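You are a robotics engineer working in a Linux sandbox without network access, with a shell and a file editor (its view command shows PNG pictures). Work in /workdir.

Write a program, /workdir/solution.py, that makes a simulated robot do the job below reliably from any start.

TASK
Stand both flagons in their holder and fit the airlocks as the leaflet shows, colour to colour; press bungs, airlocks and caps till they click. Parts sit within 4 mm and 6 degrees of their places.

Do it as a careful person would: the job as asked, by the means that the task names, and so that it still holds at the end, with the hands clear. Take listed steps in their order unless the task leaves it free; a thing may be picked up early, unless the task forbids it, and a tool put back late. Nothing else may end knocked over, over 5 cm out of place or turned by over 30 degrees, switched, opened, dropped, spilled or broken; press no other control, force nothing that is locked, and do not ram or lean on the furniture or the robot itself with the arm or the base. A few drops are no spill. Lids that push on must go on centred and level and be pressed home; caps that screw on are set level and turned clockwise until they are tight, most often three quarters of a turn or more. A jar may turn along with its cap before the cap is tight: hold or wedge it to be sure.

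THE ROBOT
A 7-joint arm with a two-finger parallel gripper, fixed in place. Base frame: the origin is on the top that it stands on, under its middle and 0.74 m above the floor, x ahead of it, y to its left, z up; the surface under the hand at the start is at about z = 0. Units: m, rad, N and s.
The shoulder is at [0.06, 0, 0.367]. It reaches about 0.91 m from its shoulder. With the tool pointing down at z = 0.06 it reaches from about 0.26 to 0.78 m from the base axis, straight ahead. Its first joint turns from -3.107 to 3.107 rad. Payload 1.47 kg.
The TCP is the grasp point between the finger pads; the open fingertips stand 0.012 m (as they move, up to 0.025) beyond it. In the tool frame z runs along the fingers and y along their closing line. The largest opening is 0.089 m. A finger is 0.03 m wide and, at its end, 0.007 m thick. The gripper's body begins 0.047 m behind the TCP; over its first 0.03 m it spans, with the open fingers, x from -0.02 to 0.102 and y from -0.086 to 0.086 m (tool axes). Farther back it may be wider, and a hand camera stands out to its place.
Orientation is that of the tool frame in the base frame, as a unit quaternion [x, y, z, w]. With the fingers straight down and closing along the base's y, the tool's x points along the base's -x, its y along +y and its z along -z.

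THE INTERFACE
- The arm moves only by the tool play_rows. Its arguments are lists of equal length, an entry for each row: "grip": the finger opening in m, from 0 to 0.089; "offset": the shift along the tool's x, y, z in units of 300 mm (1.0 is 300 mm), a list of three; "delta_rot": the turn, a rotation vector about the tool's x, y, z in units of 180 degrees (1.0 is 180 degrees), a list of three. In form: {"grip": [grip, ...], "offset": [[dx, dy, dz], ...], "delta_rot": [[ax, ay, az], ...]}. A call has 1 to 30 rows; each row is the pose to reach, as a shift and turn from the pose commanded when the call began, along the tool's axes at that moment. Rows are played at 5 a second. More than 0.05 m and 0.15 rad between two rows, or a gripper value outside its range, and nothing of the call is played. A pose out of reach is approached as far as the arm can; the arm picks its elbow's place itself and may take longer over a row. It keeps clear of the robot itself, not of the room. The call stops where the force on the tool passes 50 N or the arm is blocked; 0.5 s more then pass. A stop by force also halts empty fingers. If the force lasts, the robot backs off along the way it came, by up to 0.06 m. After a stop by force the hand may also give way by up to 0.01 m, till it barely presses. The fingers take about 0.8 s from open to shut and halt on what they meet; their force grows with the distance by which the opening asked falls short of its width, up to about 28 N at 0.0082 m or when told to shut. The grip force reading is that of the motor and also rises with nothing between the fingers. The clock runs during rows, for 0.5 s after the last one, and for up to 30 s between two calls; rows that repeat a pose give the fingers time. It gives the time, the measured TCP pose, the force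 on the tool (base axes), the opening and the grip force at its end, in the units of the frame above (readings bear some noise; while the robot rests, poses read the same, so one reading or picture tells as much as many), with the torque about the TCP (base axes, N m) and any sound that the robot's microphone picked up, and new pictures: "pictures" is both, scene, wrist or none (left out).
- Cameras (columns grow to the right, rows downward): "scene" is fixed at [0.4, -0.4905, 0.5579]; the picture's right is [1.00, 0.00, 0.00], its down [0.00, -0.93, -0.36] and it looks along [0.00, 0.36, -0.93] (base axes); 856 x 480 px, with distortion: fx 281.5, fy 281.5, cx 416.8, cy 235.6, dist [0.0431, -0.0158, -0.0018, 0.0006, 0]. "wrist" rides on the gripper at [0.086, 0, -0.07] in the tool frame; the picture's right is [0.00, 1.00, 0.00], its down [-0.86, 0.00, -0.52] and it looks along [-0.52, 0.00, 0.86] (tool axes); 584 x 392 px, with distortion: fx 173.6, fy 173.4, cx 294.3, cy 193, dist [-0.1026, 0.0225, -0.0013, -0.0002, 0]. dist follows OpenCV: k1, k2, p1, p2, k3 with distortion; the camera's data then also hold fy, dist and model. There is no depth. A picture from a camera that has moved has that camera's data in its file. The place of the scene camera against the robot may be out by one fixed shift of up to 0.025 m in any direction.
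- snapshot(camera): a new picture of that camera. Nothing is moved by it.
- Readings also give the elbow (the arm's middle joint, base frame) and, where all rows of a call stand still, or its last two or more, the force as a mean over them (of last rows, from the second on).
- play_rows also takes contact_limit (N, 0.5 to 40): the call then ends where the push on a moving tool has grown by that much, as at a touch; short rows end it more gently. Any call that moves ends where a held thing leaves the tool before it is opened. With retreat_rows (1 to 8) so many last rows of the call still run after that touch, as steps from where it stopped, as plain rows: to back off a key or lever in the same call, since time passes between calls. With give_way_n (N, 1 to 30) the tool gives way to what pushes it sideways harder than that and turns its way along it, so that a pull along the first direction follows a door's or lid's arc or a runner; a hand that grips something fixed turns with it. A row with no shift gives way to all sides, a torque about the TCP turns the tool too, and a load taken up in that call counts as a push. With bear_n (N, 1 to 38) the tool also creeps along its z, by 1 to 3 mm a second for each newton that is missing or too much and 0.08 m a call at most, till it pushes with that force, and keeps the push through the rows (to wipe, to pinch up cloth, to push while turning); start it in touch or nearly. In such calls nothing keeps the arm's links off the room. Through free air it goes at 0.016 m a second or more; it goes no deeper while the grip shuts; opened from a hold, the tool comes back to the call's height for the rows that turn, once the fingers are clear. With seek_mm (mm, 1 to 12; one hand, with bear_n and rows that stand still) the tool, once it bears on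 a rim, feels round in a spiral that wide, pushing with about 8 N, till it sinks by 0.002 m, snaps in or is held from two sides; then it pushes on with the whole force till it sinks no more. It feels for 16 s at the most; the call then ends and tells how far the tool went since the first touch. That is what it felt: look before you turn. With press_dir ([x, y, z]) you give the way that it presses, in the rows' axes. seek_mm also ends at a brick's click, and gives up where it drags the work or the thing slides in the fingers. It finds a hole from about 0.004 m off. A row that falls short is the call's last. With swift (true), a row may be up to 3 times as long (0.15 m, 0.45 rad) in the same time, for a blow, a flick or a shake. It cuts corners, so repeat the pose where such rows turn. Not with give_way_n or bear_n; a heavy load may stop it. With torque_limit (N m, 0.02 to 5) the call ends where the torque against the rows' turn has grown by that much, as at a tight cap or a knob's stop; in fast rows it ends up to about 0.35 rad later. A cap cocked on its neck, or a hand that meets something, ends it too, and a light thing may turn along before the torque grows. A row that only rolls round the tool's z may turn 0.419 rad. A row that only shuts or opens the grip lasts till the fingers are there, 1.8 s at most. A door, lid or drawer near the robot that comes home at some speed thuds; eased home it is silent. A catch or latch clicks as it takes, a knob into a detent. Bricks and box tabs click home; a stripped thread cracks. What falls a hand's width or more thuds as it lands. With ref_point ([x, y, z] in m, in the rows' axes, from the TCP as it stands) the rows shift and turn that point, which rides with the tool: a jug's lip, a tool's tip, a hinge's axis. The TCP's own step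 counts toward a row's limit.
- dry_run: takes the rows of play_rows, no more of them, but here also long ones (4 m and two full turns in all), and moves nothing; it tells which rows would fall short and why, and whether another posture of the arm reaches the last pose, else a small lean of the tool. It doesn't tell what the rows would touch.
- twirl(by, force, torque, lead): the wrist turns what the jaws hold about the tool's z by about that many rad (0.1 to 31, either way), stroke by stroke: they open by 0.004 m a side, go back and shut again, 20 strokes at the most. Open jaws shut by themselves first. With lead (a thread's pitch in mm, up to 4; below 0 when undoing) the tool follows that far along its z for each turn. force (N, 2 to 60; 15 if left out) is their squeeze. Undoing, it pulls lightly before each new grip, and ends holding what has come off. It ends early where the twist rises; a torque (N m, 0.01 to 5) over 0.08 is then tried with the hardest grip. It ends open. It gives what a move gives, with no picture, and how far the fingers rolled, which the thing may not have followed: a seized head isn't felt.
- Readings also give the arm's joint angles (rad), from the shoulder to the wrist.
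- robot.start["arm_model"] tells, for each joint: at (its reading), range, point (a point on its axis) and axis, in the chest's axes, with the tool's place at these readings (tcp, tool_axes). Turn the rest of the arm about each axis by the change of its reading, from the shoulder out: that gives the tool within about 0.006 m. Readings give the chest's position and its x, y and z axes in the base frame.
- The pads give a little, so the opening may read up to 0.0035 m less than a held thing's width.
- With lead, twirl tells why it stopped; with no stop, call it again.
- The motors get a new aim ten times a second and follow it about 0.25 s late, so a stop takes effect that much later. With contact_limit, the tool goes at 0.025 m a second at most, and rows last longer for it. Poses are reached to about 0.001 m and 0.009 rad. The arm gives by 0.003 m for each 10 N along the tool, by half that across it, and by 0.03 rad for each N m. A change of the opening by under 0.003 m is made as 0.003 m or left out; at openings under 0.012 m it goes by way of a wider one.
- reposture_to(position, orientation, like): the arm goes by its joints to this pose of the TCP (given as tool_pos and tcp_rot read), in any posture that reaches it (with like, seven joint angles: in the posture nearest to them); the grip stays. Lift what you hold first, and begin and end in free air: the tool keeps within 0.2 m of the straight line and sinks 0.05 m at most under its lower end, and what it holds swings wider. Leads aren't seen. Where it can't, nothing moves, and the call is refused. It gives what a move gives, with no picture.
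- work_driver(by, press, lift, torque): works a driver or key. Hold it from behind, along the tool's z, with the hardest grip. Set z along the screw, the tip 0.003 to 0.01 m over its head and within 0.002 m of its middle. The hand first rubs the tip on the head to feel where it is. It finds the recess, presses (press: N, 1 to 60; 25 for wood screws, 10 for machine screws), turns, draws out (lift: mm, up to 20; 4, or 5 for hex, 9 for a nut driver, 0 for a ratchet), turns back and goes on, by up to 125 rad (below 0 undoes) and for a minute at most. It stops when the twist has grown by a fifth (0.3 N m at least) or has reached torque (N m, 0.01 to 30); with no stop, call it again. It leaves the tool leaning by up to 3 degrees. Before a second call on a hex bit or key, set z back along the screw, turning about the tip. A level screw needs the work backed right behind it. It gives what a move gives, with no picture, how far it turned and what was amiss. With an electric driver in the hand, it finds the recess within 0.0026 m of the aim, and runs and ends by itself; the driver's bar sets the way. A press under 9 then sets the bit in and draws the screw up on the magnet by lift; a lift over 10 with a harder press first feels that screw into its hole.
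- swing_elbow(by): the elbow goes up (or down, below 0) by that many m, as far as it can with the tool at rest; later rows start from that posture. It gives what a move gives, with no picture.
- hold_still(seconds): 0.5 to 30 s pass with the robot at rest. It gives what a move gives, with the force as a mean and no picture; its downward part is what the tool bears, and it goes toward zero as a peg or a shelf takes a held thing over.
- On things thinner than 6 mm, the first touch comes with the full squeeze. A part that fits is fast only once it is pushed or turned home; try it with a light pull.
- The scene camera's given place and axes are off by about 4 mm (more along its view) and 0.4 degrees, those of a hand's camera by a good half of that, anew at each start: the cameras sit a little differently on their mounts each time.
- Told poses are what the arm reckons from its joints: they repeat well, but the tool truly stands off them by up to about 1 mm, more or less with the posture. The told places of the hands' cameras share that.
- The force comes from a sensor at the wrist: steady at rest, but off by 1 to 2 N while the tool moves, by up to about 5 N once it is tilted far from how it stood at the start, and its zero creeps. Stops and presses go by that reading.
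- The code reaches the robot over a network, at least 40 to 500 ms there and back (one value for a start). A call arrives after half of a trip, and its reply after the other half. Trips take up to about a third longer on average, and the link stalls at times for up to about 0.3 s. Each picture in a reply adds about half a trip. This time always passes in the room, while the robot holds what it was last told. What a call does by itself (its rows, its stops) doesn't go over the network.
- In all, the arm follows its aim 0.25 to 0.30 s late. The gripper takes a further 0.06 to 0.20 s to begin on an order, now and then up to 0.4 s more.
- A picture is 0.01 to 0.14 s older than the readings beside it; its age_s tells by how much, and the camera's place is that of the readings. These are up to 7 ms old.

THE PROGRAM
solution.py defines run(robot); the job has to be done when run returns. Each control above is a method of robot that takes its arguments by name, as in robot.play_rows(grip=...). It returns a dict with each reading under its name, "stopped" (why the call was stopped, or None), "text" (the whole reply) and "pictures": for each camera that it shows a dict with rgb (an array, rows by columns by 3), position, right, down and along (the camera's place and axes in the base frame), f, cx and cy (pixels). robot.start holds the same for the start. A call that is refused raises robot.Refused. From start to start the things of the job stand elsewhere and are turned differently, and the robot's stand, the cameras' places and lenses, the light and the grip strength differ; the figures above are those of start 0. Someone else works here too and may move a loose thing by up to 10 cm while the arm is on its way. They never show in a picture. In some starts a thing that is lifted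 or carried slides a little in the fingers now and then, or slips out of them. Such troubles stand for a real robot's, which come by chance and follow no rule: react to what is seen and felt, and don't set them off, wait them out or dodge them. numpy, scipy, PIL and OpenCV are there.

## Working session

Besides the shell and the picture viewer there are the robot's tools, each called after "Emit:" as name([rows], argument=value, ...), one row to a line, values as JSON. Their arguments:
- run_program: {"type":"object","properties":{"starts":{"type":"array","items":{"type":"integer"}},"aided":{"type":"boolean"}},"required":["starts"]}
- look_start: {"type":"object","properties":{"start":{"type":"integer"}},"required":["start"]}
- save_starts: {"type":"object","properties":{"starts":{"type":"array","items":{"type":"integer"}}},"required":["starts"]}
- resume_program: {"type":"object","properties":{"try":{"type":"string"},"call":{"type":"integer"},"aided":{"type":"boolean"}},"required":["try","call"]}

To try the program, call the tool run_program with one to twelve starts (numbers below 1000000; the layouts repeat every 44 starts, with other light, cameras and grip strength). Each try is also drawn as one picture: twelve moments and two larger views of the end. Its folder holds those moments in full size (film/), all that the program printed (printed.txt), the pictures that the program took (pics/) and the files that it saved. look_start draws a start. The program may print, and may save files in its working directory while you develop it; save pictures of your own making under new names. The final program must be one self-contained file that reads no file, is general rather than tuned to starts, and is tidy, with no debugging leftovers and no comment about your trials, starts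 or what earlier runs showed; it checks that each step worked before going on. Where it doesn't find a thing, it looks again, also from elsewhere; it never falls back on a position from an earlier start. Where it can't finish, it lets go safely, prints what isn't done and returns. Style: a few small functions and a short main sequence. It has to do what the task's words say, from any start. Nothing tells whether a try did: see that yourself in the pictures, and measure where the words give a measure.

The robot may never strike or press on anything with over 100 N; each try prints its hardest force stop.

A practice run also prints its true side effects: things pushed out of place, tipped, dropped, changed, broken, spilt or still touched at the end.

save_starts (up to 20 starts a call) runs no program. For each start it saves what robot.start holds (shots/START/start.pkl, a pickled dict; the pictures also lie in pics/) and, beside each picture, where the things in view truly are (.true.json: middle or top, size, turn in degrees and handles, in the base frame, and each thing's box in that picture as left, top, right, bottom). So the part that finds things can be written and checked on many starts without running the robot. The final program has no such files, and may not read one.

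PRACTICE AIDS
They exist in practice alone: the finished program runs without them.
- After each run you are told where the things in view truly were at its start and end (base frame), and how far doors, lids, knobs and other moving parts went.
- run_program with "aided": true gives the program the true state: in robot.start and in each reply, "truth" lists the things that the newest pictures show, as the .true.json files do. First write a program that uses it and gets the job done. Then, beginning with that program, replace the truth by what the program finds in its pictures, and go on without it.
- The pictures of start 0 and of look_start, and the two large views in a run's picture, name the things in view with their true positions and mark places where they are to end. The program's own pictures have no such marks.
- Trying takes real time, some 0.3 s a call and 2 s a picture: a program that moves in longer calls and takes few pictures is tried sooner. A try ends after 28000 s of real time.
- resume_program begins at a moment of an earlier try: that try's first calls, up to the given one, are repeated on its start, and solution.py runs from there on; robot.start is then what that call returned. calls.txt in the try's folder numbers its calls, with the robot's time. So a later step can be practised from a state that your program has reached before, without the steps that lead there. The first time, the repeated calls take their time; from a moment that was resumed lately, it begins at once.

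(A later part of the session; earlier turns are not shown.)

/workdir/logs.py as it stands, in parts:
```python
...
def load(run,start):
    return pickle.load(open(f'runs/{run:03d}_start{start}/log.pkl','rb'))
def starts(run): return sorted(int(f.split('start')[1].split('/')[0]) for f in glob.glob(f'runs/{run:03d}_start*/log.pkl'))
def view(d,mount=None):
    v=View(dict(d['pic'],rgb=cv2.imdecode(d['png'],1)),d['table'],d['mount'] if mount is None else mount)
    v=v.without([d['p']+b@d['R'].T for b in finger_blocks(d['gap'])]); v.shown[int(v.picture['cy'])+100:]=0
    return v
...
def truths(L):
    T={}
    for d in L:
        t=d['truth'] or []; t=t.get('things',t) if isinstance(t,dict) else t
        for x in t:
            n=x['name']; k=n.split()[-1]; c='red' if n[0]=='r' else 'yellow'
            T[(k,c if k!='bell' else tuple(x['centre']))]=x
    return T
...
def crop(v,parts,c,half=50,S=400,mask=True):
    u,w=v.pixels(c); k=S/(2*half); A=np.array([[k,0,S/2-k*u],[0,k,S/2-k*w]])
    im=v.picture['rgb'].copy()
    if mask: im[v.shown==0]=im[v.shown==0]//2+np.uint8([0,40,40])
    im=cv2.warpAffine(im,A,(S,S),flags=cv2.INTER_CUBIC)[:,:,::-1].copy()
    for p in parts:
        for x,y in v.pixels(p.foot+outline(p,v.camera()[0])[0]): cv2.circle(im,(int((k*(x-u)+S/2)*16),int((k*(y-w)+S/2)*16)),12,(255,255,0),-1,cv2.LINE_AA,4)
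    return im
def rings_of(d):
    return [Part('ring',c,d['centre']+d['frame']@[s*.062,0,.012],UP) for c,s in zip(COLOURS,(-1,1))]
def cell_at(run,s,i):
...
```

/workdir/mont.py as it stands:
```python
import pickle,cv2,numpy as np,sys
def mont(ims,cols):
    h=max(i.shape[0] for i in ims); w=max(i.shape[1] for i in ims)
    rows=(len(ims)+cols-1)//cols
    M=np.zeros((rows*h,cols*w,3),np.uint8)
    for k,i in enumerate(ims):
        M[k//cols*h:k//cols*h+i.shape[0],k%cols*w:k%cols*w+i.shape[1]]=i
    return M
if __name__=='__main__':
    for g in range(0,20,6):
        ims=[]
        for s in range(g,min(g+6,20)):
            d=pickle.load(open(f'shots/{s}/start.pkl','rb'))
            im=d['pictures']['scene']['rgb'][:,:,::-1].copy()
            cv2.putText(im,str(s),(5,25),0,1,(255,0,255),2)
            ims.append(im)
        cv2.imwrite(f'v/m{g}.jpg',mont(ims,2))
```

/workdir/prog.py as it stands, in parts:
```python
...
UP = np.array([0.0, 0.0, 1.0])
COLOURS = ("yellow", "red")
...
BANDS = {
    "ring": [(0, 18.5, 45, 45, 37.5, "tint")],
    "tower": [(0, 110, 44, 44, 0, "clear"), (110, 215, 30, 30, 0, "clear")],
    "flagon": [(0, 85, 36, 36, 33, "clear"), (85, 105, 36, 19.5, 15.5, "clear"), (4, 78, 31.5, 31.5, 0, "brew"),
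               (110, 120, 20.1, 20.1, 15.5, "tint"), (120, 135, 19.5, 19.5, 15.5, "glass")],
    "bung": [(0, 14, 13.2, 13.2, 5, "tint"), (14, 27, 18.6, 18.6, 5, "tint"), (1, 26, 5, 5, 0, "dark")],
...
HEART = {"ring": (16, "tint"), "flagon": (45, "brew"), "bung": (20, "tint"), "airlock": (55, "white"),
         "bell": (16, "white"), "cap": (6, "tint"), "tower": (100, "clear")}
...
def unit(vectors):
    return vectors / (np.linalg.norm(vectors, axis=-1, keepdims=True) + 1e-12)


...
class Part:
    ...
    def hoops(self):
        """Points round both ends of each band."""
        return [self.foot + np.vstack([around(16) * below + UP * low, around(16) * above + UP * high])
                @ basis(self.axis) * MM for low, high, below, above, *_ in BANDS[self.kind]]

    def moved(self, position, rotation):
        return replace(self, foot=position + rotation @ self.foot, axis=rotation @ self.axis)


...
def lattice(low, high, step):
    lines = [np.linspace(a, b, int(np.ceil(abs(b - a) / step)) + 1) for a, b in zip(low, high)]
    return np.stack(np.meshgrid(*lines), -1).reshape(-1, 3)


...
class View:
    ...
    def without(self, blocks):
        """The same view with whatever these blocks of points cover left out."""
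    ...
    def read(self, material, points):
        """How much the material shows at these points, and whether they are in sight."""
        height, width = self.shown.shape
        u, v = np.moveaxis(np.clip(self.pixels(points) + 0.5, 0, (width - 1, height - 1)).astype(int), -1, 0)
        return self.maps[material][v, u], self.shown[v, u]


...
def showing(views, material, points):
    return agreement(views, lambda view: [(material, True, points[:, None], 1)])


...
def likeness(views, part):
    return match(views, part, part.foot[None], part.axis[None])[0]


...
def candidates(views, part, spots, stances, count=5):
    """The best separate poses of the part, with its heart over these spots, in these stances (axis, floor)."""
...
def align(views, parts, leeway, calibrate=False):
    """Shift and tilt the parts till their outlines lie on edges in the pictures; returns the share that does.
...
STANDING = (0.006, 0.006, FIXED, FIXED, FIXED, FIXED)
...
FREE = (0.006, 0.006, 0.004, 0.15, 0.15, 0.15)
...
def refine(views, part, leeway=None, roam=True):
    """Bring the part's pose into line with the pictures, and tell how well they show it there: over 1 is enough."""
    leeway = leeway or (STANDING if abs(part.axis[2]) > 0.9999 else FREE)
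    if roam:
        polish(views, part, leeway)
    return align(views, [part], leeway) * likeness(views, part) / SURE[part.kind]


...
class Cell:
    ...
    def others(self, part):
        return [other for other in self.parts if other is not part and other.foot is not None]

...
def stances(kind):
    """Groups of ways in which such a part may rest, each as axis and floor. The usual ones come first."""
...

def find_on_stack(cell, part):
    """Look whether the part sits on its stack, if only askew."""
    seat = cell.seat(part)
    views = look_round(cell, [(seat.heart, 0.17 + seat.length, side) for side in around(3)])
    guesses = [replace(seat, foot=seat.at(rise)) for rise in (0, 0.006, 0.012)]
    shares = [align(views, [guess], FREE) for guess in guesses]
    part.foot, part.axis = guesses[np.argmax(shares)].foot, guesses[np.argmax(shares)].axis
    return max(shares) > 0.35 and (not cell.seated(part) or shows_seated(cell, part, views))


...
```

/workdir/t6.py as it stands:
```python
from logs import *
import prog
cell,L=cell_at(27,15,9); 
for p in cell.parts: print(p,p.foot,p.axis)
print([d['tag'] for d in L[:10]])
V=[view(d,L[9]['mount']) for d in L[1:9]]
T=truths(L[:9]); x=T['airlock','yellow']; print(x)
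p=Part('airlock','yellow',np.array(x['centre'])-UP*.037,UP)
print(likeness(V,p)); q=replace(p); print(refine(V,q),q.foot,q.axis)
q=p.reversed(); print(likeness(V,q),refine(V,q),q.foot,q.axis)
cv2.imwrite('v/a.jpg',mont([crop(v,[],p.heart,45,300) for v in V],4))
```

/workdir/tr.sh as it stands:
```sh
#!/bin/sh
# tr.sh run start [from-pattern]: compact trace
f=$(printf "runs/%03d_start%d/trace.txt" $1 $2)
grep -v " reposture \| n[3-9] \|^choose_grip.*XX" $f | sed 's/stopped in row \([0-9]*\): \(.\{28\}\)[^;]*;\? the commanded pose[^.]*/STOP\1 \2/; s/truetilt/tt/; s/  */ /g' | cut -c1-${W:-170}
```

View /workdir/v/a.jpg

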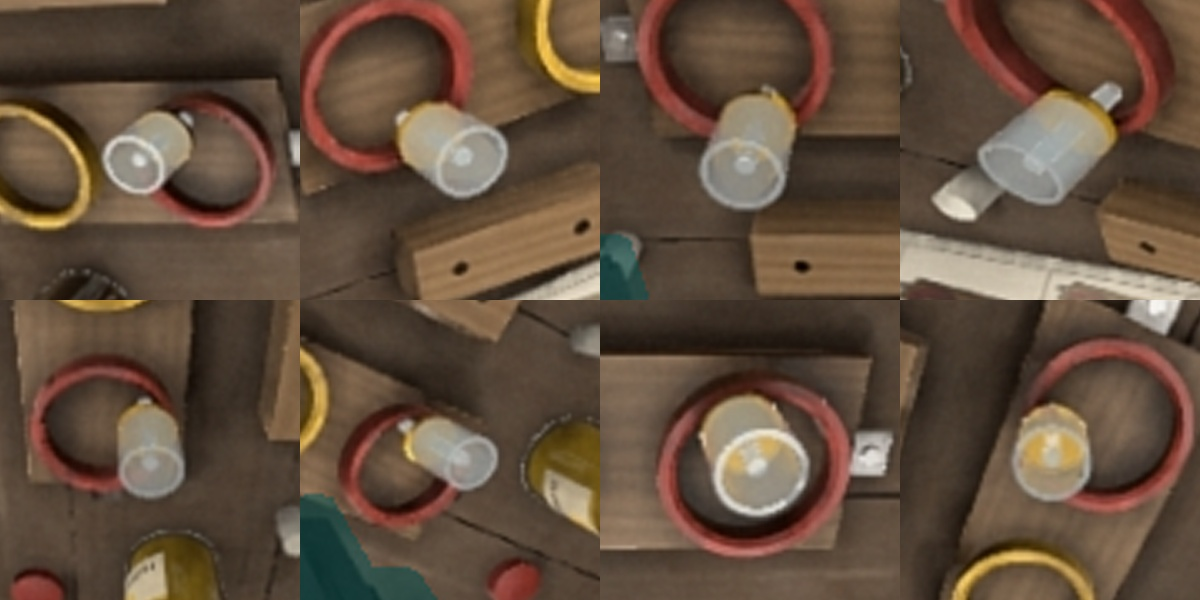

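```bash
cd /workdir && cat >> t6.py <<'E'
part=cell.parts[4]
oth=[o for o in cell.others(part) if o.kind in('flagon','airlock')]
W=[v.without([np.vstack(o.hoops()) for o in oth]) for v in V]
spots=cell.spots((-0.7, 0.55), (-0.36, 0.28), 0.006)
for g in stances('airlock'):
    for c in candidates(W,part,spots,g,8):
        print(c.foot,c.axis,'%.2f'%likeness(W,c),end=' -> '); print('%.2f'%refine(W,c),c.foot,c.axis)
    print()
print(showing(W,'white',p.heart[None]))
E
timeout 250 python3 t6.py | tail -n 22
```

```text
0.7096038203474938
2.2509761358108094 [0.267 0.409 0.012] [-0.  0.  1.]
0.3523167487779263 0.1548488021244908 [0.259 0.419 0.086] [-0.  0. -1.]
[-0.157  0.697  0.017] [0.924 0.383 0.   ] 0.66 -> 0.60 [-0.15   0.687  0.018] [0.848 0.53  0.011]
[0.476 0.481 0.047] [-0.707  0.707  0.   ] 0.64 -> 0.52 [0.474 0.478 0.047] [-0.68   0.727 -0.094]
[-0.157  0.703  0.017] [ 0.924 -0.383  0.   ] 0.64 -> 0.33 [-0.148  0.71  -0.001] [ 0.805 -0.565  0.179]
[0.503 0.172 0.047] [0. 1. 0.] 0.63 -> 0.57 [0.508 0.177 0.063] [-0.054  0.973 -0.223]
[0.264 0.412 0.013] [0. 0. 1.] 0.63 -> 2.42 [0.267 0.409 0.013] [-0. -0.  1.]
[-0.144  0.706  0.031] [1. 0. 0.] 0.62 -> 0.31 [-0.146  0.699  0.041] [ 0.971 -0.032 -0.237]
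[-0.122  0.697  0.047] [0.924 0.383 0.   ] 0.61 -> 0.40 [-0.11   0.686  0.062] [ 0.745  0.594 -0.304]
[0.461 0.369 0.047] [0. 1. 0.] 0.61 -> 0.66 [0.477 0.371 0.049] [-0.269  0.959 -0.089]

[0.503 0.292 0.086] [-0. -0. -1.] 0.56 -> 0.44 [0.507 0.288 0.086] [ 0.  0. -1.]
[-0.119  0.706  0.074] [-0. -0. -1.] 0.55 -> 0.24 [-0.108  0.705  0.074] [ 0. -0. -1.]
[-0.083  0.455  0.   ] [0. 0. 1.] 0.55 -> 0.22 [-0.086  0.453  0.   ] [-0. -0.  1.]
[0.467 0.502 0.074] [-0. -0. -1.] 0.54 -> 0.36 [0.468 0.501 0.074] [-0.  0. -1.]
[0.485 0.382 0.   ] [0. 0. 1.] 0.54 -> 0.40 [ 0.484  0.384 -0.   ] [-0.  0.  1.]
[-0.113  0.634  0.   ] [0. 0. 1.] 0.53 -> 0.25 [-0.118  0.634  0.   ] [ 0. -0.  1.]
[-0.095  0.706  0.086] [-0. -0. -1.] 0.53 -> 0.23 [-0.096  0.705  0.086] [ 0. -0. -1.]
[-0.083  0.79   0.   ] [0. 0. 1.] 0.53 -> 0.29 [-0.085  0.79  -0.   ] [0. 0. 1.]

[0.994]
```

```bash
cd /workdir && W=150 ./tr.sh 27 42 | awk '/pick yellow flagon ok/{f=1} f' | sed -n '12,125p' | grep -v "^LOOK.*look_at" | head -70; grep -n "^LOOK\|^!!\|^search" runs/027_start42/trace.txt | awk -F: '{print $2}' | sed -n '15,75p' | tr '\n' ';' | sed 's/LOOK //g; s/ look_at look_round//g'
```

```text
align yellow flagon 0.53 [ 374.9 -222.2 12. ]
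inspect yellow flagon ok [ 374.9 -222.2 12. ] [-0. 0. 1.] err [-0.1 0.8 -0.5] tt 0
choose_grip red flagon lean 15 flip -1 low 0.108 play 0.022 cost 0.1
choose_grip red flagon lean 15 flip -1 low 0.108 play 0.022 cost 0.1
 71 stay grip p [ 375.1 -222. 193.6] F [-0.4 0.4 -0.2] gap 61.6 
LOOK 18 close_in pick
refine red flagon n1 1.9 foot [ 346.4 -422.6 -0. ] tilt 0.0 err [ 0.4 0.4 -0.5] tt 0
refine red flagon n1 1.9 foot [ 346.4 -422.6 0. ] tilt 0.0 err [ 0.4 0.4 -0.5] tt 0
 74 shift close_in p [ 344.5 -422.6 169.6] F [-0.4 0.4 -0.1] gap 61.6 
LOOK 19 close_in pick
refine red flagon n1 2.6 foot [ 346.6 -422.6 0. ] tilt 0.0 err [ 0.6 0.4 -0.5] tt 0
refine red flagon n1 2.6 foot [ 346.6 -422.6 0. ] tilt 0.0 err [ 0.6 0.4 -0.5] tt 0
 76 shift close_in p [ 345.2 -422.1 134.8] F [-0.4 0.3 -0.2] gap 61.6 
 77 stay grip p [ 344.8 -422.6 134.5] F [ 0. -0.5 -0.3] gap 38.8 
 78 shift pick p [ 344.9 -422.1 184.9] F [-0.3 0.3 -0.3] gap 14.7 STOP5 the held thing left the tool
!! pick the red flagon did not come up (STOP5 the held thing left the tool
!! fit the red flagon did not come up (STOP5 the held thing left the tool
 79 shift let_go p [ 344.4 -422.3 234.8] F [-0.1 0.3 -0.3] gap 0.0 
 80 stay grip p [ 345.2 -421.7 234.8] F [ 0. 0.3 -0.1] gap 14.0 
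 81 shift release p [ 344.5 -422.1 285.1] F [-0.2 0.4 -0.1] gap 14.0 
search red flagon ok [ 355. -448.9 33.2] [ 0.3 -1. 0. ] err [ 0.7 0.2 -0.4] tt 90
choose_grip red flagon none
choose_grip red flagon lean 75 flip 1 low 0.035 play 0.017 cost 4.1
choose_grip red flagon lean 75 flip 1 low 0.035 play 0.017 cost 4.0
choose_grip red flagon lean 75 flip 1 low 0.035 play 0.017 cost 5.1
 92 stay grip p [ 338.3 -442.9 209.7] F [-0.1 0.4 -0.2] gap 88.9 
LOOK 23 close_in pick
refine red flagon n1 2.9 foot [ 353. -449.9 33.2] tilt 88.0 err [-0.2 -0.4 -0.4] tt 90
refine red flagon n1 2.9 foot [ 350.2 -450.9 33.3] tilt 88.1 err [-1.5 -0.9 -0.5] tt 90
 96 shift close_in p [ 380.4 -497.8 70.6] F [0. 0.9 0.2] gap 88.9 
LOOK 24 close_in pick
refine red flagon n1 2.9 foot [ 352.6 -449.9 33.3] tilt 88.1 err [-0.3 -0.3 -0.5] tt 90
refine red flagon n1 2.8 foot [ 352.7 -449.6 33.5] tilt 88.3 err [-0.3 -0.1 -0.6] tt 90
 98 shift close_in p [ 369.9 -500.9 38.2] F [0. 0.9 0.2] gap 88.9 
 99 stay grip p [ 370.3 -500.4 38.1] F [0. 1.8 0. ] gap 70.7 
 100 shift pick p [ 387.4 -495.4 84.7] F [-0.3 0.7 -4.8] gap 70.3 
pick red flagon ok
choose_grip red flagon lean 15 flip -1 low 0.108 play 0.022 cost 0.2
choose_grip red flagon lean 60 flip -1 low 0.035 play 0.017 cost 1.4
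choose_grip red flagon lean 60 flip -1 low 0.035 play 0.017 cost 1.1
choose_grip red flagon lean 60 flip -1 low 0.035 play 0.017 cost 2.0
choose_grip red flagon lean 60 flip -1 low 0.035 play 0.017 cost 0.7
choose_grip red flagon lean 60 flip -1 low 0.035 play 0.017 cost 1.8
choose_grip red flagon lean 60 flip -1 low 0.035 play 0.017 cost 2.0
choose_grip red flagon lean 60 flip -1 low 0.035 play 0.017 cost 0.7
choose_grip red flagon lean 60 flip -1 low 0.035 play 0.017 cost 1.7
choose_grip red flagon lean 60 flip -1 low 0.035 play 0.017 cost 2.4
choose_grip red flagon lean 60 flip -1 low 0.035 play 0.017 cost 2.7
choose_grip red flagon lean 60 flip -1 low 0.035 play 0.017 cost 4.8
choose_grip red flagon lean 60 flip -1 low 0.035 play 0.017 cost 2.9
 102 shift put_down p [ 394.8 -435.9 39.4] F [-0.6 1.3 -2.7] gap 70.3 STOP28 the force on the tool change
 103 stay grip p [ 394.4 -435.7 39.6] F [-0.1 0.8 0. ] gap 84.0 
 104 shift release p [ 394.1 -435.9 89.4] F [-0.1 0.8 0. ] gap 84.0 
put_down ok
!! search the red flagon is not in sight
!! fit the red flagon is not in sight
 136 shift let_go p [ 352.2 -168.8 318.7] F [-0.4 0.3 -0.5] gap 84.0 
!! search the red flagon is not in sight
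 161 shift let_go p [ 330.9 -134.7 316.3] F [-0.8 0.2 -0.8] gap 84.0 
!! search the red flagon is not in sight
 188 shift let_go p [ 314.2 -137.7 315.8] F [-0.6 -0.1 -0.7] gap 84.0 
search red flagon ok [ 363.9 -389.8 35.7] [ 0.5 -0.9 0. ] err [0.1 0.4 0.5] tt 90
choose_grip red flagon lean 60 flip -1 low 0.035 play 0.017 cost 5.2
choose_grip red flagon lean 60 flip -1 low 0.035 play 0.01 cost 5.3
 217 stay grip p [ 340.7 -174.3 375.8] F [-0.6 0.2 -0.9] gap 80.8 
LOOK 60 close_in pick
refine red flagon n1 2.4 foot [ 365.3 -389.9 35.7] tilt 89.3 err [1.1 0.1 0.5] tt 90
refine red flagon n1 2.4 foot [ 365.5 -389.7 35.6] tilt 89.3 err [1.1 0.2 0.5] tt 90
 223 shift close_in p [ 398.6 -435.9 73.5] F [-0.2 0.5 -0.2] gap 80.8 
LOOK 61 close_in pick
search red airlock ok [ 539.5 -181.1   17.1] [0.9 0.5 0. ] err [0.7 0.2 0.8] truetilt 90;14 close_in pick;15 close_in pick;16 insert fit;17 inspect fit;18 close_in pick;19 close_in pick;!! pick the red flagon did not come up (stopped in row 5;!! fit the red flagon did not come up (stopped in row 5;20;21;22;search red flagon ok [ 355.  -448.9   33.2] [ 0.3 -1.   0. ] err [ 0.7  0.2 -0.4] truetilt 90;23 close_in pick;24 close_in pick;25;26;27;28;29;30;31;32;33;34;35;!! search the red flagon is not in sight;!! fit the red flagon is not in sight;36;37;38;39;40;41;42;43;!! search the red flagon is not in sight;44;45;46;47;48;49;50;51;!! search the red flagon is not in sight;52;53;54;55;56;57;58;59;search red flagon ok [ 363.9 -389.8   35.7] [ 0.5 -0.9  0. ] err [0.1 0.4 0.5] truetilt 90;60 close_in pick;61 close_in pick;62 insert fit;63 inspect fit;!! inspect the red flagon does not sit in its place;!! fit the red flagon does not sit in its place;
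```

```bash
cd /workdir && cat > t6.py <<'E'
from logs import *
cell,L=cell_at(27,42,27); 
V=[view(d) for d in L[25:36]]
T=truths(L[25:28]); x=T['flagon','red']; print(x)
p=Part('flagon','red',np.array([.3639,-.3898,.0357]),unit(np.array([.5,-.87,0])))
q=replace(p); print(likeness(V[:3],p),refine(V[:3],q),q.foot,q.axis)
part=cell.parts[1]
for n in (3,11):
  W=[v.without([np.vstack(o.hoops()) for o in cell.others(part)]) for v in V[:n]]
  spots=p.heart+lattice((-0.18, -0.18, 0), (0.18, 0.18, 0), 0.005)
  print(likeness(W,q))
  for g in stances('flagon')[:2]:
    for c in candidates(W,part,spots,g,5):
        print(c.foot,c.axis,'%.2f'%likeness(W,c),end=' -> '); print('%.2f'%refine(W,c),c.foot,c.axis)
    print()
cv2.imwrite('v/a.jpg',mont([crop(v,[q],p.heart,70,400) for v in W[:6]],3))
E
timeout 250 python3 t6.py
```

```text
{'name': 'root brew flagon', 'centre': [0.397, -0.449, 0.036], 'size': [0.072, 0.072, 0.135], 'yaw': -151.0, 'tilt': 90, 'foot_top_z': [-0.006, 0.079]}
0.6639896741110335 3.4574857251967384 [ 0.364 -0.39   0.035] [ 0.488 -0.873  0.021]
0.6805627237450822
[ 0.376 -0.459  0.   ] [0. 0. 1.] 0.30 -> 0.17 [ 0.377 -0.457  0.   ] [-0. -0.  1.]

[ 0.359 -0.337  0.036] [ 0.383 -0.924  0.   ] 0.38 -> 0.53 [ 0.346 -0.342  0.048] [ 0.437 -0.893 -0.109]
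[ 0.315 -0.367  0.05 ] [ 0.707 -0.707  0.   ] 0.38 -> 0.64 [ 0.338 -0.343  0.058] [ 0.503 -0.812 -0.296]
[ 0.556 -0.554  0.036] [-0. -1.  0.] 0.37 -> 0.16 [ 0.575 -0.562  0.027] [-0.21  -0.962  0.177]
[ 0.369 -0.337  0.066] [ 0.383 -0.924  0.   ] 0.35 -> 0.46 [ 0.356 -0.339  0.07 ] [ 0.416 -0.861 -0.293]

0.6718378931627211

[ 0.359 -0.342  0.05 ] [ 0.383 -0.924  0.   ] 0.41 -> 0.42 [ 0.352 -0.346  0.05 ] [ 0.448 -0.894  0.002]
[ 0.315 -0.367  0.05 ] [ 0.707 -0.707  0.   ] 0.38 -> 0.49 [ 0.339 -0.343  0.058] [ 0.493 -0.83  -0.262]
[ 0.335 -0.372  0.066] [ 0.707 -0.707  0.   ] 0.33 -> 0.50 [ 0.343 -0.35   0.064] [ 0.489 -0.866 -0.109]
[ 0.325 -0.387  0.036] [ 0.707 -0.707  0.   ] 0.32 -> 0.41 [ 0.344 -0.361  0.018] [ 0.511 -0.801  0.311]
[ 0.401 -0.354  0.036] [-0. -1.  0.] 0.31 -> 2.89 [ 0.366 -0.389  0.035] [ 0.478 -0.878  0.017]
```

View /workdir/v/a.jpg

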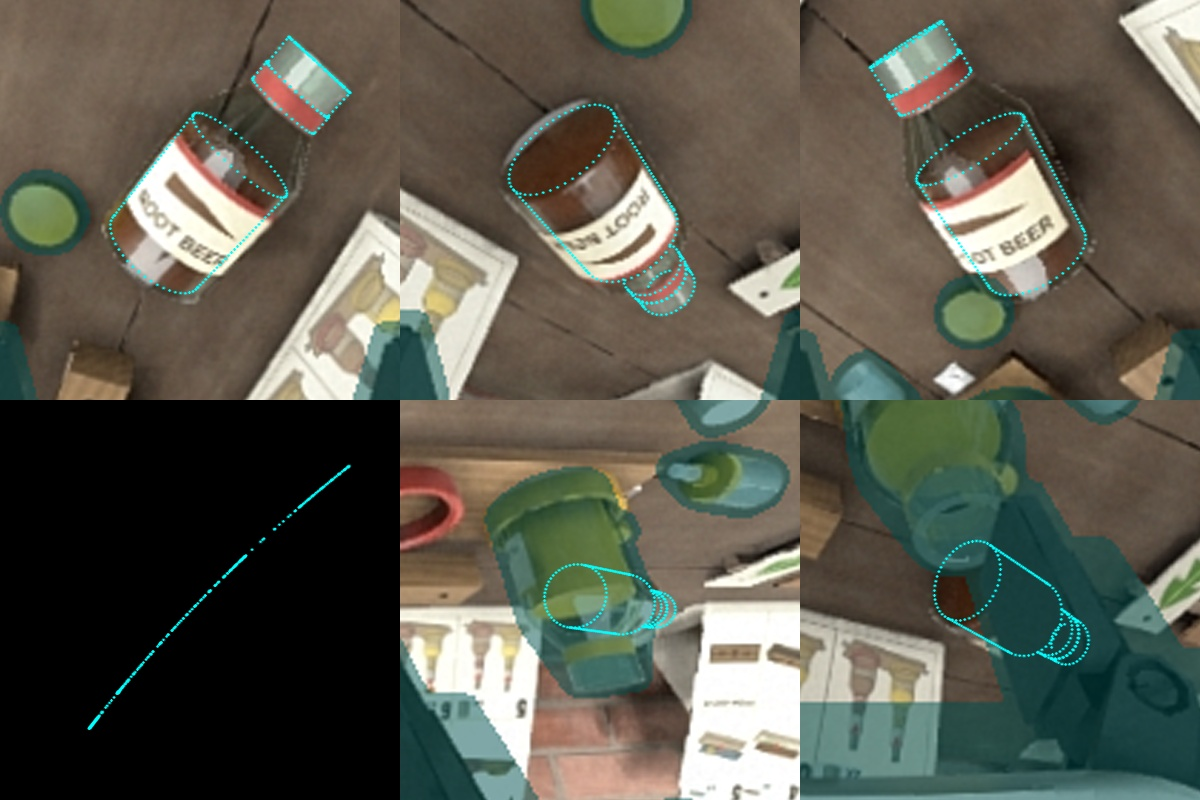

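```bash
cd /workdir && for s in 9 23 42; do echo == $s; W=150 ./tr.sh 27 $s | grep -B7 -A9 "^!! inspect" | grep -v "^LOOK.*look_at\|^!! fit" | head -24; done; grep -h "^align .* flagon" runs/02[57]_*/trace.txt | awk '{print $2,$4}' | sort | tr '\n' ' '
```

```text
== 9
 62 shift let_in p [ 159.5 -395.9 159.1] F [ 0.5 -0.9 -3.4] gap 38.7 STOP16 the force on the tool change
 63 stay let_in p [ 159.1 -396.1 150.8] F [ 0.4 -0.1 -4.7] gap 38.7 
 64 stay grip p [ 159.1 -396. 150.7] F [-0.3 0. 0.3] gap 52.5 
 65 shift release p [ 160. -395.9 200.6] F [0. 0. 0.2] gap 52.5 
insert red flagon ok
LOOK 16 inspect fit
align red flagon 0.22 [ 158.2 -395.9 12. ]
!! inspect the red flagon does not sit in its place
 67 shift let_go p [ 159.2 -396.3 250.8] F [0. 0. 0.] gap 52.5 
align red flagon 0.27 [ 149.8 -408.4 14.2]
align red flagon 0.27 [ 149.8 -408.4 14.8]
align red flagon 0.26 [ 149.9 -408.4 15.5]
search red flagon ok [ 157.1 -396.6 12. ] [0. 0. 1.] err [ 0.1 0.4 -0.5] tt 0
LOOK 23 inspect fit
align red flagon 0.15 [ 160.3 -398.8 12. ]
!! inspect the red flagon does not sit in its place
 87 shift let_go p [ 149.7 -416.4 259.2] F [-0.4 0.2 0.5] gap 52.5 
align red flagon 0.30 [ 163.7 -399.4 13.1]
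align red flagon 0.29 [ 164. -399.2 13.6]
align red flagon 0.28 [ 164.2 -399.2 14. ]
== 23
 124 stay let_in p [ 524.1 -184.1 161.7] F [-0.9 0. -0.6] gap 38.7 
 125 stay let_in p [ 522.2 -182.4 146.4] F [ 0. -0.5 -1.9] gap 38.7 STOP10 it sank and bears again, or .002, 0.002, -0.0154] stopped in row 10: it san
 126 stay grip p [ 522.9 -183.5 146.4] F [-0.1 0. -0.4] gap 52.8 
 127 shift release p [ 522. -183.1 195.9] F [-0.1 -0.1 -0.3] gap 52.8 
insert red flagon ok
LOOK 29 inspect fit
align red flagon 0.24 [ 523.3 -185.6 12. ]
!! inspect the red flagon does not sit in its place
 129 shift let_go p [ 522.3 -182.2 246.4] F [-0.1 0.3 0. ] gap 52.8 
align red flagon 0.31 [ 522.7 -176.3 13.3]
align red flagon 0.31 [ 522.8 -176.2 14. ]
align red flagon 0.30 [ 523.1 -175.8 14.7]
== 42
 233 shift bring p [ 289.1 -132.3 91.7] F [-0.8 0.1 -4.7] gap 72.1 
 234 shift let_in p [ 288.7 -132.4 71.4] F [-0.8 0.1 -4.4] gap 72.1 STOP28 the force on the tool change
 235 stay grip p [ 288.6 -132.5 71.4] F [-0.8 0.1 -0.1] gap 86.4 
 236 shift release p [ 288.8 -132. 121. ] F [-1. 0. -0.3] gap 86.4 
insert red flagon ok
LOOK 63 inspect fit
align red flagon 0.24 [ 287.2 -135.7 12. ]
!! inspect the red flagon does not sit in its place
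 238 shift let_go p [ 288.1 -131.7 171.1] F [-0.9 -0.1 -0.4] gap 86.4 
align red flagon 0.43 [ 287.4 -136.9 12. ]
align red flagon 0.44 [ 287.6 -136.8 12.1]
align red flagon 0.43 [ 287.7 -137. 12.3]
align red flagon 0.43 [ 286.9 -135.5 12. ]
red 0.15 red 0.22 red 0.24 red 0.24 red 0.26 red 0.27 red 0.27 red 0.27 red 0.27 red 0.28 red 0.28 red 0.29 red 0.29 red 0.29 red 0.30 red 0.30 red 0.30 red 0.30 red 0.30 red 0.30 red 0.31 red 0.31 red 0.31 red 0.31 red 0.31 red 0.31 red 0.32 red 0.33 red 0.34 red 0.35 red 0.35 red 0.36 red 0.36 red 0.37 red 0.37 red 0.37 red 0.38 red 0.39 red 0.39 red 0.39 red 0.42 red 0.43 red 0.43 red 0.43 red 0.44 yellow 0.32 yellow 0.32 yellow 0.33 yellow 0.33 yellow 0.36 yellow 0.38 yellow 0.38 yellow 0.39 yellow 0.40 yellow 0.41 yellow 0.41 yellow 0.42 yellow 0.42 yellow 0.43 yellow 0.43 yellow 0.43 yellow 0.43 yellow 0.44 yellow 0.44 yellow 0.44 yellow 0.44 yellow 0.46 yellow 0.48 yellow 0.49 yellow 0.49 yellow 0.53 yellow 0.53 yellow 0.53 
```

```bash
cd /workdir && cat > t7.py <<'E'
from logs import *
BANDS['neck']=BANDS['flagon'][3:]; HEART['neck']=(115,'tint')
rng=np.random.default_rng(0); R={}
for run in (25,27):
  for s in starts(run):
    L=load(run,s)
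    for i,d in enumerate(L):
        P=[Part(**p) for p in d['parts']]
        if d['tag'][0]=='inspect' and d['tag'][1]=='fit' and len(d['done'])<2: k=len(d['done']); tag='insp'
        elif d['tag'][0]=='insert' and d['held']['kind']=='bung': k=len(d['done'])-2; tag='mouth'
        else: continue
        v=view(d)
        if d['held']: v=v.without([np.vstack(Part(**d['held']).moved(d['p'],d['R']).hoops())])
        T=truths([d]); x=T.get(('flagon',COLOURS[k]))
        if not x: continue
        o=[]
        for kind in ('flagon','neck'):
            p=Part(kind,COLOURS[k],rings_of(d)[k].foot.copy(),UP); sh=align([v],[p],STANDING); e=(p.foot-x['centre'])[:2]*1e3
            # a false case: 25 mm too high / off
            q=Part(kind,COLOURS[k],rings_of(d)[k].foot+[.02,.01,0],UP); f=align([v],[q],STANDING)
            R.setdefault((tag,kind),[]).append((sh,np.linalg.norm(e),f if np.linalg.norm(q.foot-p.foot)>.015 else 0))
for k,a in R.items():
    a=np.array(a); print(k,len(a),'share',np.percentile(a[:,0],[0,10,50]),'err',np.percentile(a[:,1],[50,90,100]),'false',np.percentile(a[:,2],[50,90,100]))
E
timeout 550 python3 t7.py
```

```text
('insp', 'flagon') 32 share [0.156 0.247 0.37 ] err [1.183 2.413 3.806] false [0.074 0.128 0.19 ]
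('insp', 'neck') 32 share [0.332 0.422 0.555] err [1.383 2.169 2.957] false [0.049 0.104 0.178]
('mouth', 'flagon') 28 share [0.269 0.295 0.362] err [0.841 1.187 1.302] false [0.074 0.129 0.199]
('mouth', 'neck') 28 share [0.289 0.386 0.522] err [1.014 1.321 1.488] false [0.038 0.129 0.217]
```

```bash
cd /workdir && W=150 ./tr.sh 27 42 | awk '/insert red airlock ok/{f=1} f' | grep -v "^LOOK.*look_at" | head -14; for s in 23 22 2; do echo == $s;  W=150 ./tr.sh 27 $s | grep -B4 -A8 "^!! \(pick\|insert\|put_down\)" | grep -v "^LOOK.*look_at\|^!! fit" | head -34; done
```

```text
insert red airlock ok
!! press there is no clear way for the arm
!! fit there is no clear way for the arm
 371 shift let_go p [ 282.3 -149. 306.6] F [0.4 0.9 0.6] gap 47.6 
align red airlock 0.33 [ 286.6 -135.1 141.8]
align red airlock 0.32 [ 293.4 -135.6 143.7]
align red airlock 0.30 [ 294.7 -135.4 144.8]
!! search the red airlock is not in sight
 423 shift let_go p [ 331.1 -134.3 315.7] F [-1.1 0.1 -0.4] gap 47.9 
!! search the red airlock is not in sight
 454 shift let_go p [ 339.7 -199.8 318.6] F [-0.7 0.5 -0.3] gap 47.9 
!! search the red airlock is not in sight
 481 shift let_go p [330.8 7.6 244.2] F [-1.4 -0.1 -0.3] gap 47.9 
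!! search the red airlock is not in sight
== 23
 59 shift close_in p [ 674.9 -455.8 136.8] F [0.4 0.4 0.3] gap 61.6 
 60 stay grip p [ 674.5 -456.1 136.7] F [-1. -0.2 -0.2] gap 38.4 
 61 shift pick p [ 673.6 -455.5 185.7] F [ 0. 0. -4.9] gap 38.4 
pick yellow flagon ok
!! insert the arm was stopped on its way (the held thing left the tool; the commanded pose is now the measured one)
 63 shift let_go p [ 648.1 -305.4 256.9] F [ 0.1 -0.2 -0.2] gap 0.0 
 64 stay grip p [ 648.2 -305.4 256.9] F [ 0.3 0. -0.3] gap 14.0 
 65 shift release p [ 647.8 -305.1 307. ] F [ 0.1 0.1 -0.3] gap 14.0 
search yellow flagon ok [ 679.5 -288.7 36. ] [ 0.4 0.9 -0. ] err [-0.1 -1.6 -0.1] tt 90
--
inspect yellow flagon ok [439.8 -97.8 12. ] [ 0. -0. 1.] err [ 0.8 -2.8 -0.5] tt 0
choose_grip red flagon lean 0 flip 1 low 0.108 play 0.022 cost 1.6
choose_grip red flagon lean 0 flip 1 low 0.108 play 0.022 cost 1.6
 96 stay grip p [439.8 -99.1 117.9] F [-0.3 -0.2 0.4] gap 64.7 
!! pick the arm was stopped on its way (the held thing left the tool; the commanded pose is now the measured one)
 98 shift let_go p [439. -99.1 180.1] F [-0.6 -0.1 0.1] gap 61.6 
search red flagon ok [351.6 40.6 -0. ] [0. 0. 1.] err [-0.4 -1.4 -0.5] tt 0
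choose_grip red flagon lean 0 flip 1 low 0.108 play 0.022 cost 1.7
choose_grip red flagon lean 15 flip 1 low 0.108 play 0.022 cost 0.7
== 22
refine yellow bung n1 2.7 foot [ 411.8 -579. 0. ] tilt 0.0 err [-0.2 1. -0.5] tt 0
 98 shift close_in p [ 411.8 -578.7 39.9] F [-0.1 0.2 0.3] gap 59.3 
 99 stay grip p [ 411.5 -578.6 40.5] F [-0.1 0. 0.7] gap 31.5 
 100 shift pick p [ 411.9 -579.2 91.8] F [0.1 0. 0.5] gap 0.0 STOP5 the held thing left the tool
!! pick the yellow bung did not come up (STOP5 the held thing left the tool
 101 shift let_go p [ 412. -579.1 141.9] F [0.1 0. 0.1] gap 0.0 
 102 stay grip p [ 412. -579.2 141.8] F [0. 0. 0.2] gap 14.1 
 103 shift release p [ 411.9 -578.6 191.1] F [-0.5 0.1 -0.2] gap 14.1 
== 2
 73 shift close_in p [ 347.2 -617.6 166.5] F [ 0.2 -0.3 -0.1] gap 62.4 
LOOK 19 close_in pick
refine red flagon n1 0.0 foot [ 344.1 -616. -0. ] tilt 0.0 err [ 10.1 -87. -0.5] tt 0
refine red flagon n1 0.0 foot [ 327.7 -599.1 -0. ] tilt 0.0 err [ -6.3 -70.1 -0.5] tt 0
!! pick the red flagon is not where it was
 75 shift let_go p [ 347.1 -617.1 216.1] F [ 0.1 0.1 -0.1] gap 62.4 
search red flagon ok [ 334.4 -528.2 -0. ] [0. 0. 1.] err [ 0.4 0.8 -0.5] tt 0
choose_grip red flagon lean 0 flip 1 low 0.108 play 0.022 cost 0.1
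choose_grip red flagon lean 0 flip 1 low 0.108 play 0.022 cost 0.1
```

```bash
cd /workdir && cat > t8.py <<'E'
from logs import *
import sys
for run in map(int,sys.argv[1:]):
  for s in starts(run):
    L=load(run,s); tr=open(f'runs/{run:03d}_start{s}/trace.txt').read()
    for k in (0,1):
        o=[]
        for i,d in enumerate(L):
            if d['centre'] is None: continue
            c=rings_of(d)[k].foot; t=[x for x in d['truth'] or [] if np.linalg.norm((x['centre']-c)[:2])<.01]
            b=[x for x in t if 'bell' in x['name'] and x['centre'][2]<.2]; a=[x for x in t if x['name'].endswith('flagon')]
            if b and a:
                m='%.1f/%d'%(np.linalg.norm(np.subtract(b[0]['centre'],a[0]['centre'])[:2])*1e3,b[0]['tilt'])
                if not o or o[-1].split(':')[1]!=m: o.append(f"{d['tag'][0][:4]}{len(d['done'])}{d['tag'][1][:2]}:{m}")
        if o: print(run,s,k,*o)
E
timeout 300 python3 t8.py 25 27; W=150 ./tr.sh 27 22 | awk '/pick yellow bell ok/{f=1} f' | grep -v "^LOOK" | head -14;  W=150 ./tr.sh 27 22 | awk '/pick yellow cap ok/{f=1} f' | grep -v "^LOOK" | head -30
```

```text
25 0 0 insp6fi:3.0/1 insp8fi:3.0/2 clos9pi:3.0/1 inse9fi:3.0/4 insp9pr:3.2/1 insp9fi:2.0/5
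25 0 1 insp7fi:1.4/0 insp9pr:1.0/0
25 7 0 insp6fi:1.0/0 insp8fi:0.0/0
25 7 1 insp7fi:2.2/0 insp9pr:2.0/0 insp9fi:3.2/0
25 13 0 insp6fi:1.0/0
25 13 1 insp7fi:2.2/1 clos8pi:2.2/4 inse8fi:2.8/4 insp8pr:2.2/1 insp8fi:2.2/3 clos9pi:2.2/2 clos9pi:2.2/1 look9lo:2.2/2 look9lo:2.2/1 look9lo:2.2/0 look9lo:2.2/1 look9lo:2.2/0 look9lo:2.2/2 clos9pi:2.2/0
27 2 0 insp6fi:3.6/0 insp8pr:3.2/0
27 2 1 insp7fi:2.8/0
27 9 0 insp6fi:1.0/0
27 9 1 insp7fi:1.4/0 insp9fi:1.0/0
27 22 0 insp6fi:1.4/0 insp8fi:2.8/4 clos9pi:3.6/0
27 22 1 insp7fi:1.4/0 insp9pr:1.0/0
27 23 0 insp6fi:1.4/0
27 23 1 insp7fi:1.4/0
27 24 0 insp6fi:1.0/0 insp8fi:2.0/0
27 24 1 insp7fi:1.4/0 insp9fi:1.0/0
27 27 0 insp6fi:3.2/0
27 27 1 insp7fi:1.0/0
pick yellow bell ok
sight_load [ 207.9 -472.2 249. ] [-0.2 0.3 57.3] err [-0.1 -0.1 0. ] tt 0
align yellow airlock 0.77 [ 207.7 -472. 140. ]
sight_mouth [ 207.7 -472. 140. ] err [-0.3 1. 0. ] tt 0
 277 shift bring p [ 207.7 -472.4 263.3] F [0. 0.3 0.5] gap 21.3 
 278 shift let_in p [ 207.5 -472.1 239.4] F [-0.3 0.5 1. ] gap 21.3 
 279 stay grip p [ 207.5 -472.1 239.4] F [-0.2 0.3 0.4] gap 35.7 
 280 shift release p [ 208.2 -472.1 289.6] F [-0.1 0.2 0.3] gap 35.7 
insert yellow bell ok
lightness 0.90
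lightness 0.76
inspect yellow bell ok [ 207.7 -472. 180. ] [0. 0. 1.] err [0.7 0. 0. ] tt 0
choose_grip red bell lean 15 flip 1 low 0.02 play 0.022 cost 1.3
choose_grip red bell lean 15 flip 1 low 0.02 play 0.022 cost 1.3
pick yellow cap ok
sight_load [ 208. -472.2 250.7] [-0.1 -0. 57.3] err [ 1. -0.2 1.2] tt 0
align yellow airlock 0.78 [ 209.3 -473. 140. ]
sight_mouth [ 209.3 -473. 140. ] err [1.3 0. 0. ] tt 0
 312 shift bring p [ 210. -472.1 244.9] F [0.3 1.2 0.7] gap 40.7 
 313 shift let_in p [ 210.2 -471.8 236.5] F [0.3 1.3 1.3] gap 40.7 STOP21 the force on the tool change
 314 stay grip p [ 210.2 -471.9 236.4] F [0.3 1.1 0.7] gap 54.7 
 315 shift release p [ 211. -471.6 286.7] F [0.2 1.6 0.6] gap 54.7 
insert yellow cap ok
align yellow cap 0.94 [ 209.9 -472.2 206. ]
inspect yellow cap ok [ 209.9 -472.2 206. ] [-0. -0. 1.] err [ 1.9 0.8 -1.5] tt 0
 318 stay grip p [ 209.3 -472.8 281.7] F [-0.1 0.2 0.3] gap 22.0 
 319 shift press p [ 209.9 -472.4 248.1] F [0.1 0.1 0.3] gap 22.0 
 320 stay press p [ 209.9 -472.5 248.1] F [0.1 0. 0.2] gap 22.0 
 321 shift press p [ 210.1 -472.3 246. ] F [0.2 0. 0.4] gap 22.0 
 322 shift press p [ 209.8 -471.9 243.8] F [-0.1 0.2 1. ] gap 22.0 
 323 shift press p [ 210.3 -473.2 243.6] F [-0.4 1.3 5.8] gap 22.0 
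 324 shift press p [ 210.4 -473.2 243.5] F [-0.7 1.5 8.8] gap 22.0 
 325 shift press p [ 210.4 -473.3 243.4] F [-0.5 2.4 11.6] gap 22.0 
 326 shift press p [ 210.3 -473.6 243.3] F [-1. 3.6 16.5] gap 22.4 
 327 shift press p [ 210.3 -473.5 243.1] F [-1.7 4. 19.1] gap 22.8 
 328 shift press p [ 209.7 -471.8 242.1] F [-2. 5.3 23.6] gap 20.5 heard: snap
 329 shift press p [ 209.5 -472.6 248.5] F [0.2 0. 0.4] gap 22.0 
 330 shift press p [ 209.9 -472.2 288.7] F [0.1 0.2 0.1] gap 22.0 
press yellow cap ok
align yellow cap 0.93 [ 209.2 -472.6 206. ]
inspect yellow cap ok [ 209.2 -472.6 206. ] [-0. -0. 1.] err [ 1.2 0.4 -0.5] tt 0
choose_grip red cap lean 0 flip 1 low 0.002 play 0.022 cost 2.0
choose_grip red cap lean 0 flip 1 low 0.002 play 0.022 cost 2.0
 332 stay grip p [ 210. -472.1 288.2] F [0.2 0.2 0.1] gap 63.5 
```

```bash
cd /workdir && cat > t7.py <<'E'
from logs import *
R={}
for run in (27,):
  for s in starts(run):
    L=load(run,s)
    for i,d in enumerate(L):
        P=[Part(**p) for p in d['parts']]
        if d['tag'][0]=='inspect' and len(d['done'])>=2: k=len(d['done'])
        else: continue
        v=view(d); p=P[k]; q=replace(p)
        if p.kind=='airlock' or i%2: R.setdefault((p.kind,p.colour),[]).append((likeness([v],p),refine([v],q,FREE,False)))
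for k,a in R.items():
    a=np.array(a); print(k,len(a),'like',np.percentile(a[:,0],[0,50]),'score',np.percentile(a[:,1],[0,10,50]))
L=load(27,42)
i=[i for i,d in enumerate(L) if d['tag'][2]=='find_on_stack' and len(d['done'])==5][:3]; print(i)
V=[view(L[j]) for j in i]; p=Part(**L[i[0]]['parts'][5]); print(refine(V,replace(p),FREE,False))
for kind,z in (('bell',.18),('cap',.206)):
    q=Part(kind,'red',p.foot*(1,1,0)+UP*z,UP); print('absent',kind,refine(V,q,FREE,False),align(V,[q],FREE))
cv2.imwrite('v/a.jpg',mont([crop(v,[p],p.heart,70,400) for v in V],3))
E
timeout 550 python3 t7.py
```

```text
('bung', 'yellow') 10 like [0.799 0.903] score [2.011 2.12  2.902]
('bung', 'red') 10 like [0.854 0.934] score [2.839 2.862 3.181]
('airlock', 'yellow') 16 like [0.505 0.623] score [1.446 1.739 2.495]
('airlock', 'red') 12 like [0.556 0.63 ] score [1.78  1.79  2.016]
('cap', 'yellow') 6 like [0.888 0.914] score [2.102 2.323 2.738]
('cap', 'red') 6 like [0.877 0.953] score [2.426 2.464 2.979]
[86, 87, 88]
1.1224467182957254
absent bell 0.27218124107051417 0.1996287
absent cap 0.3474764427524257 0.20982285
```

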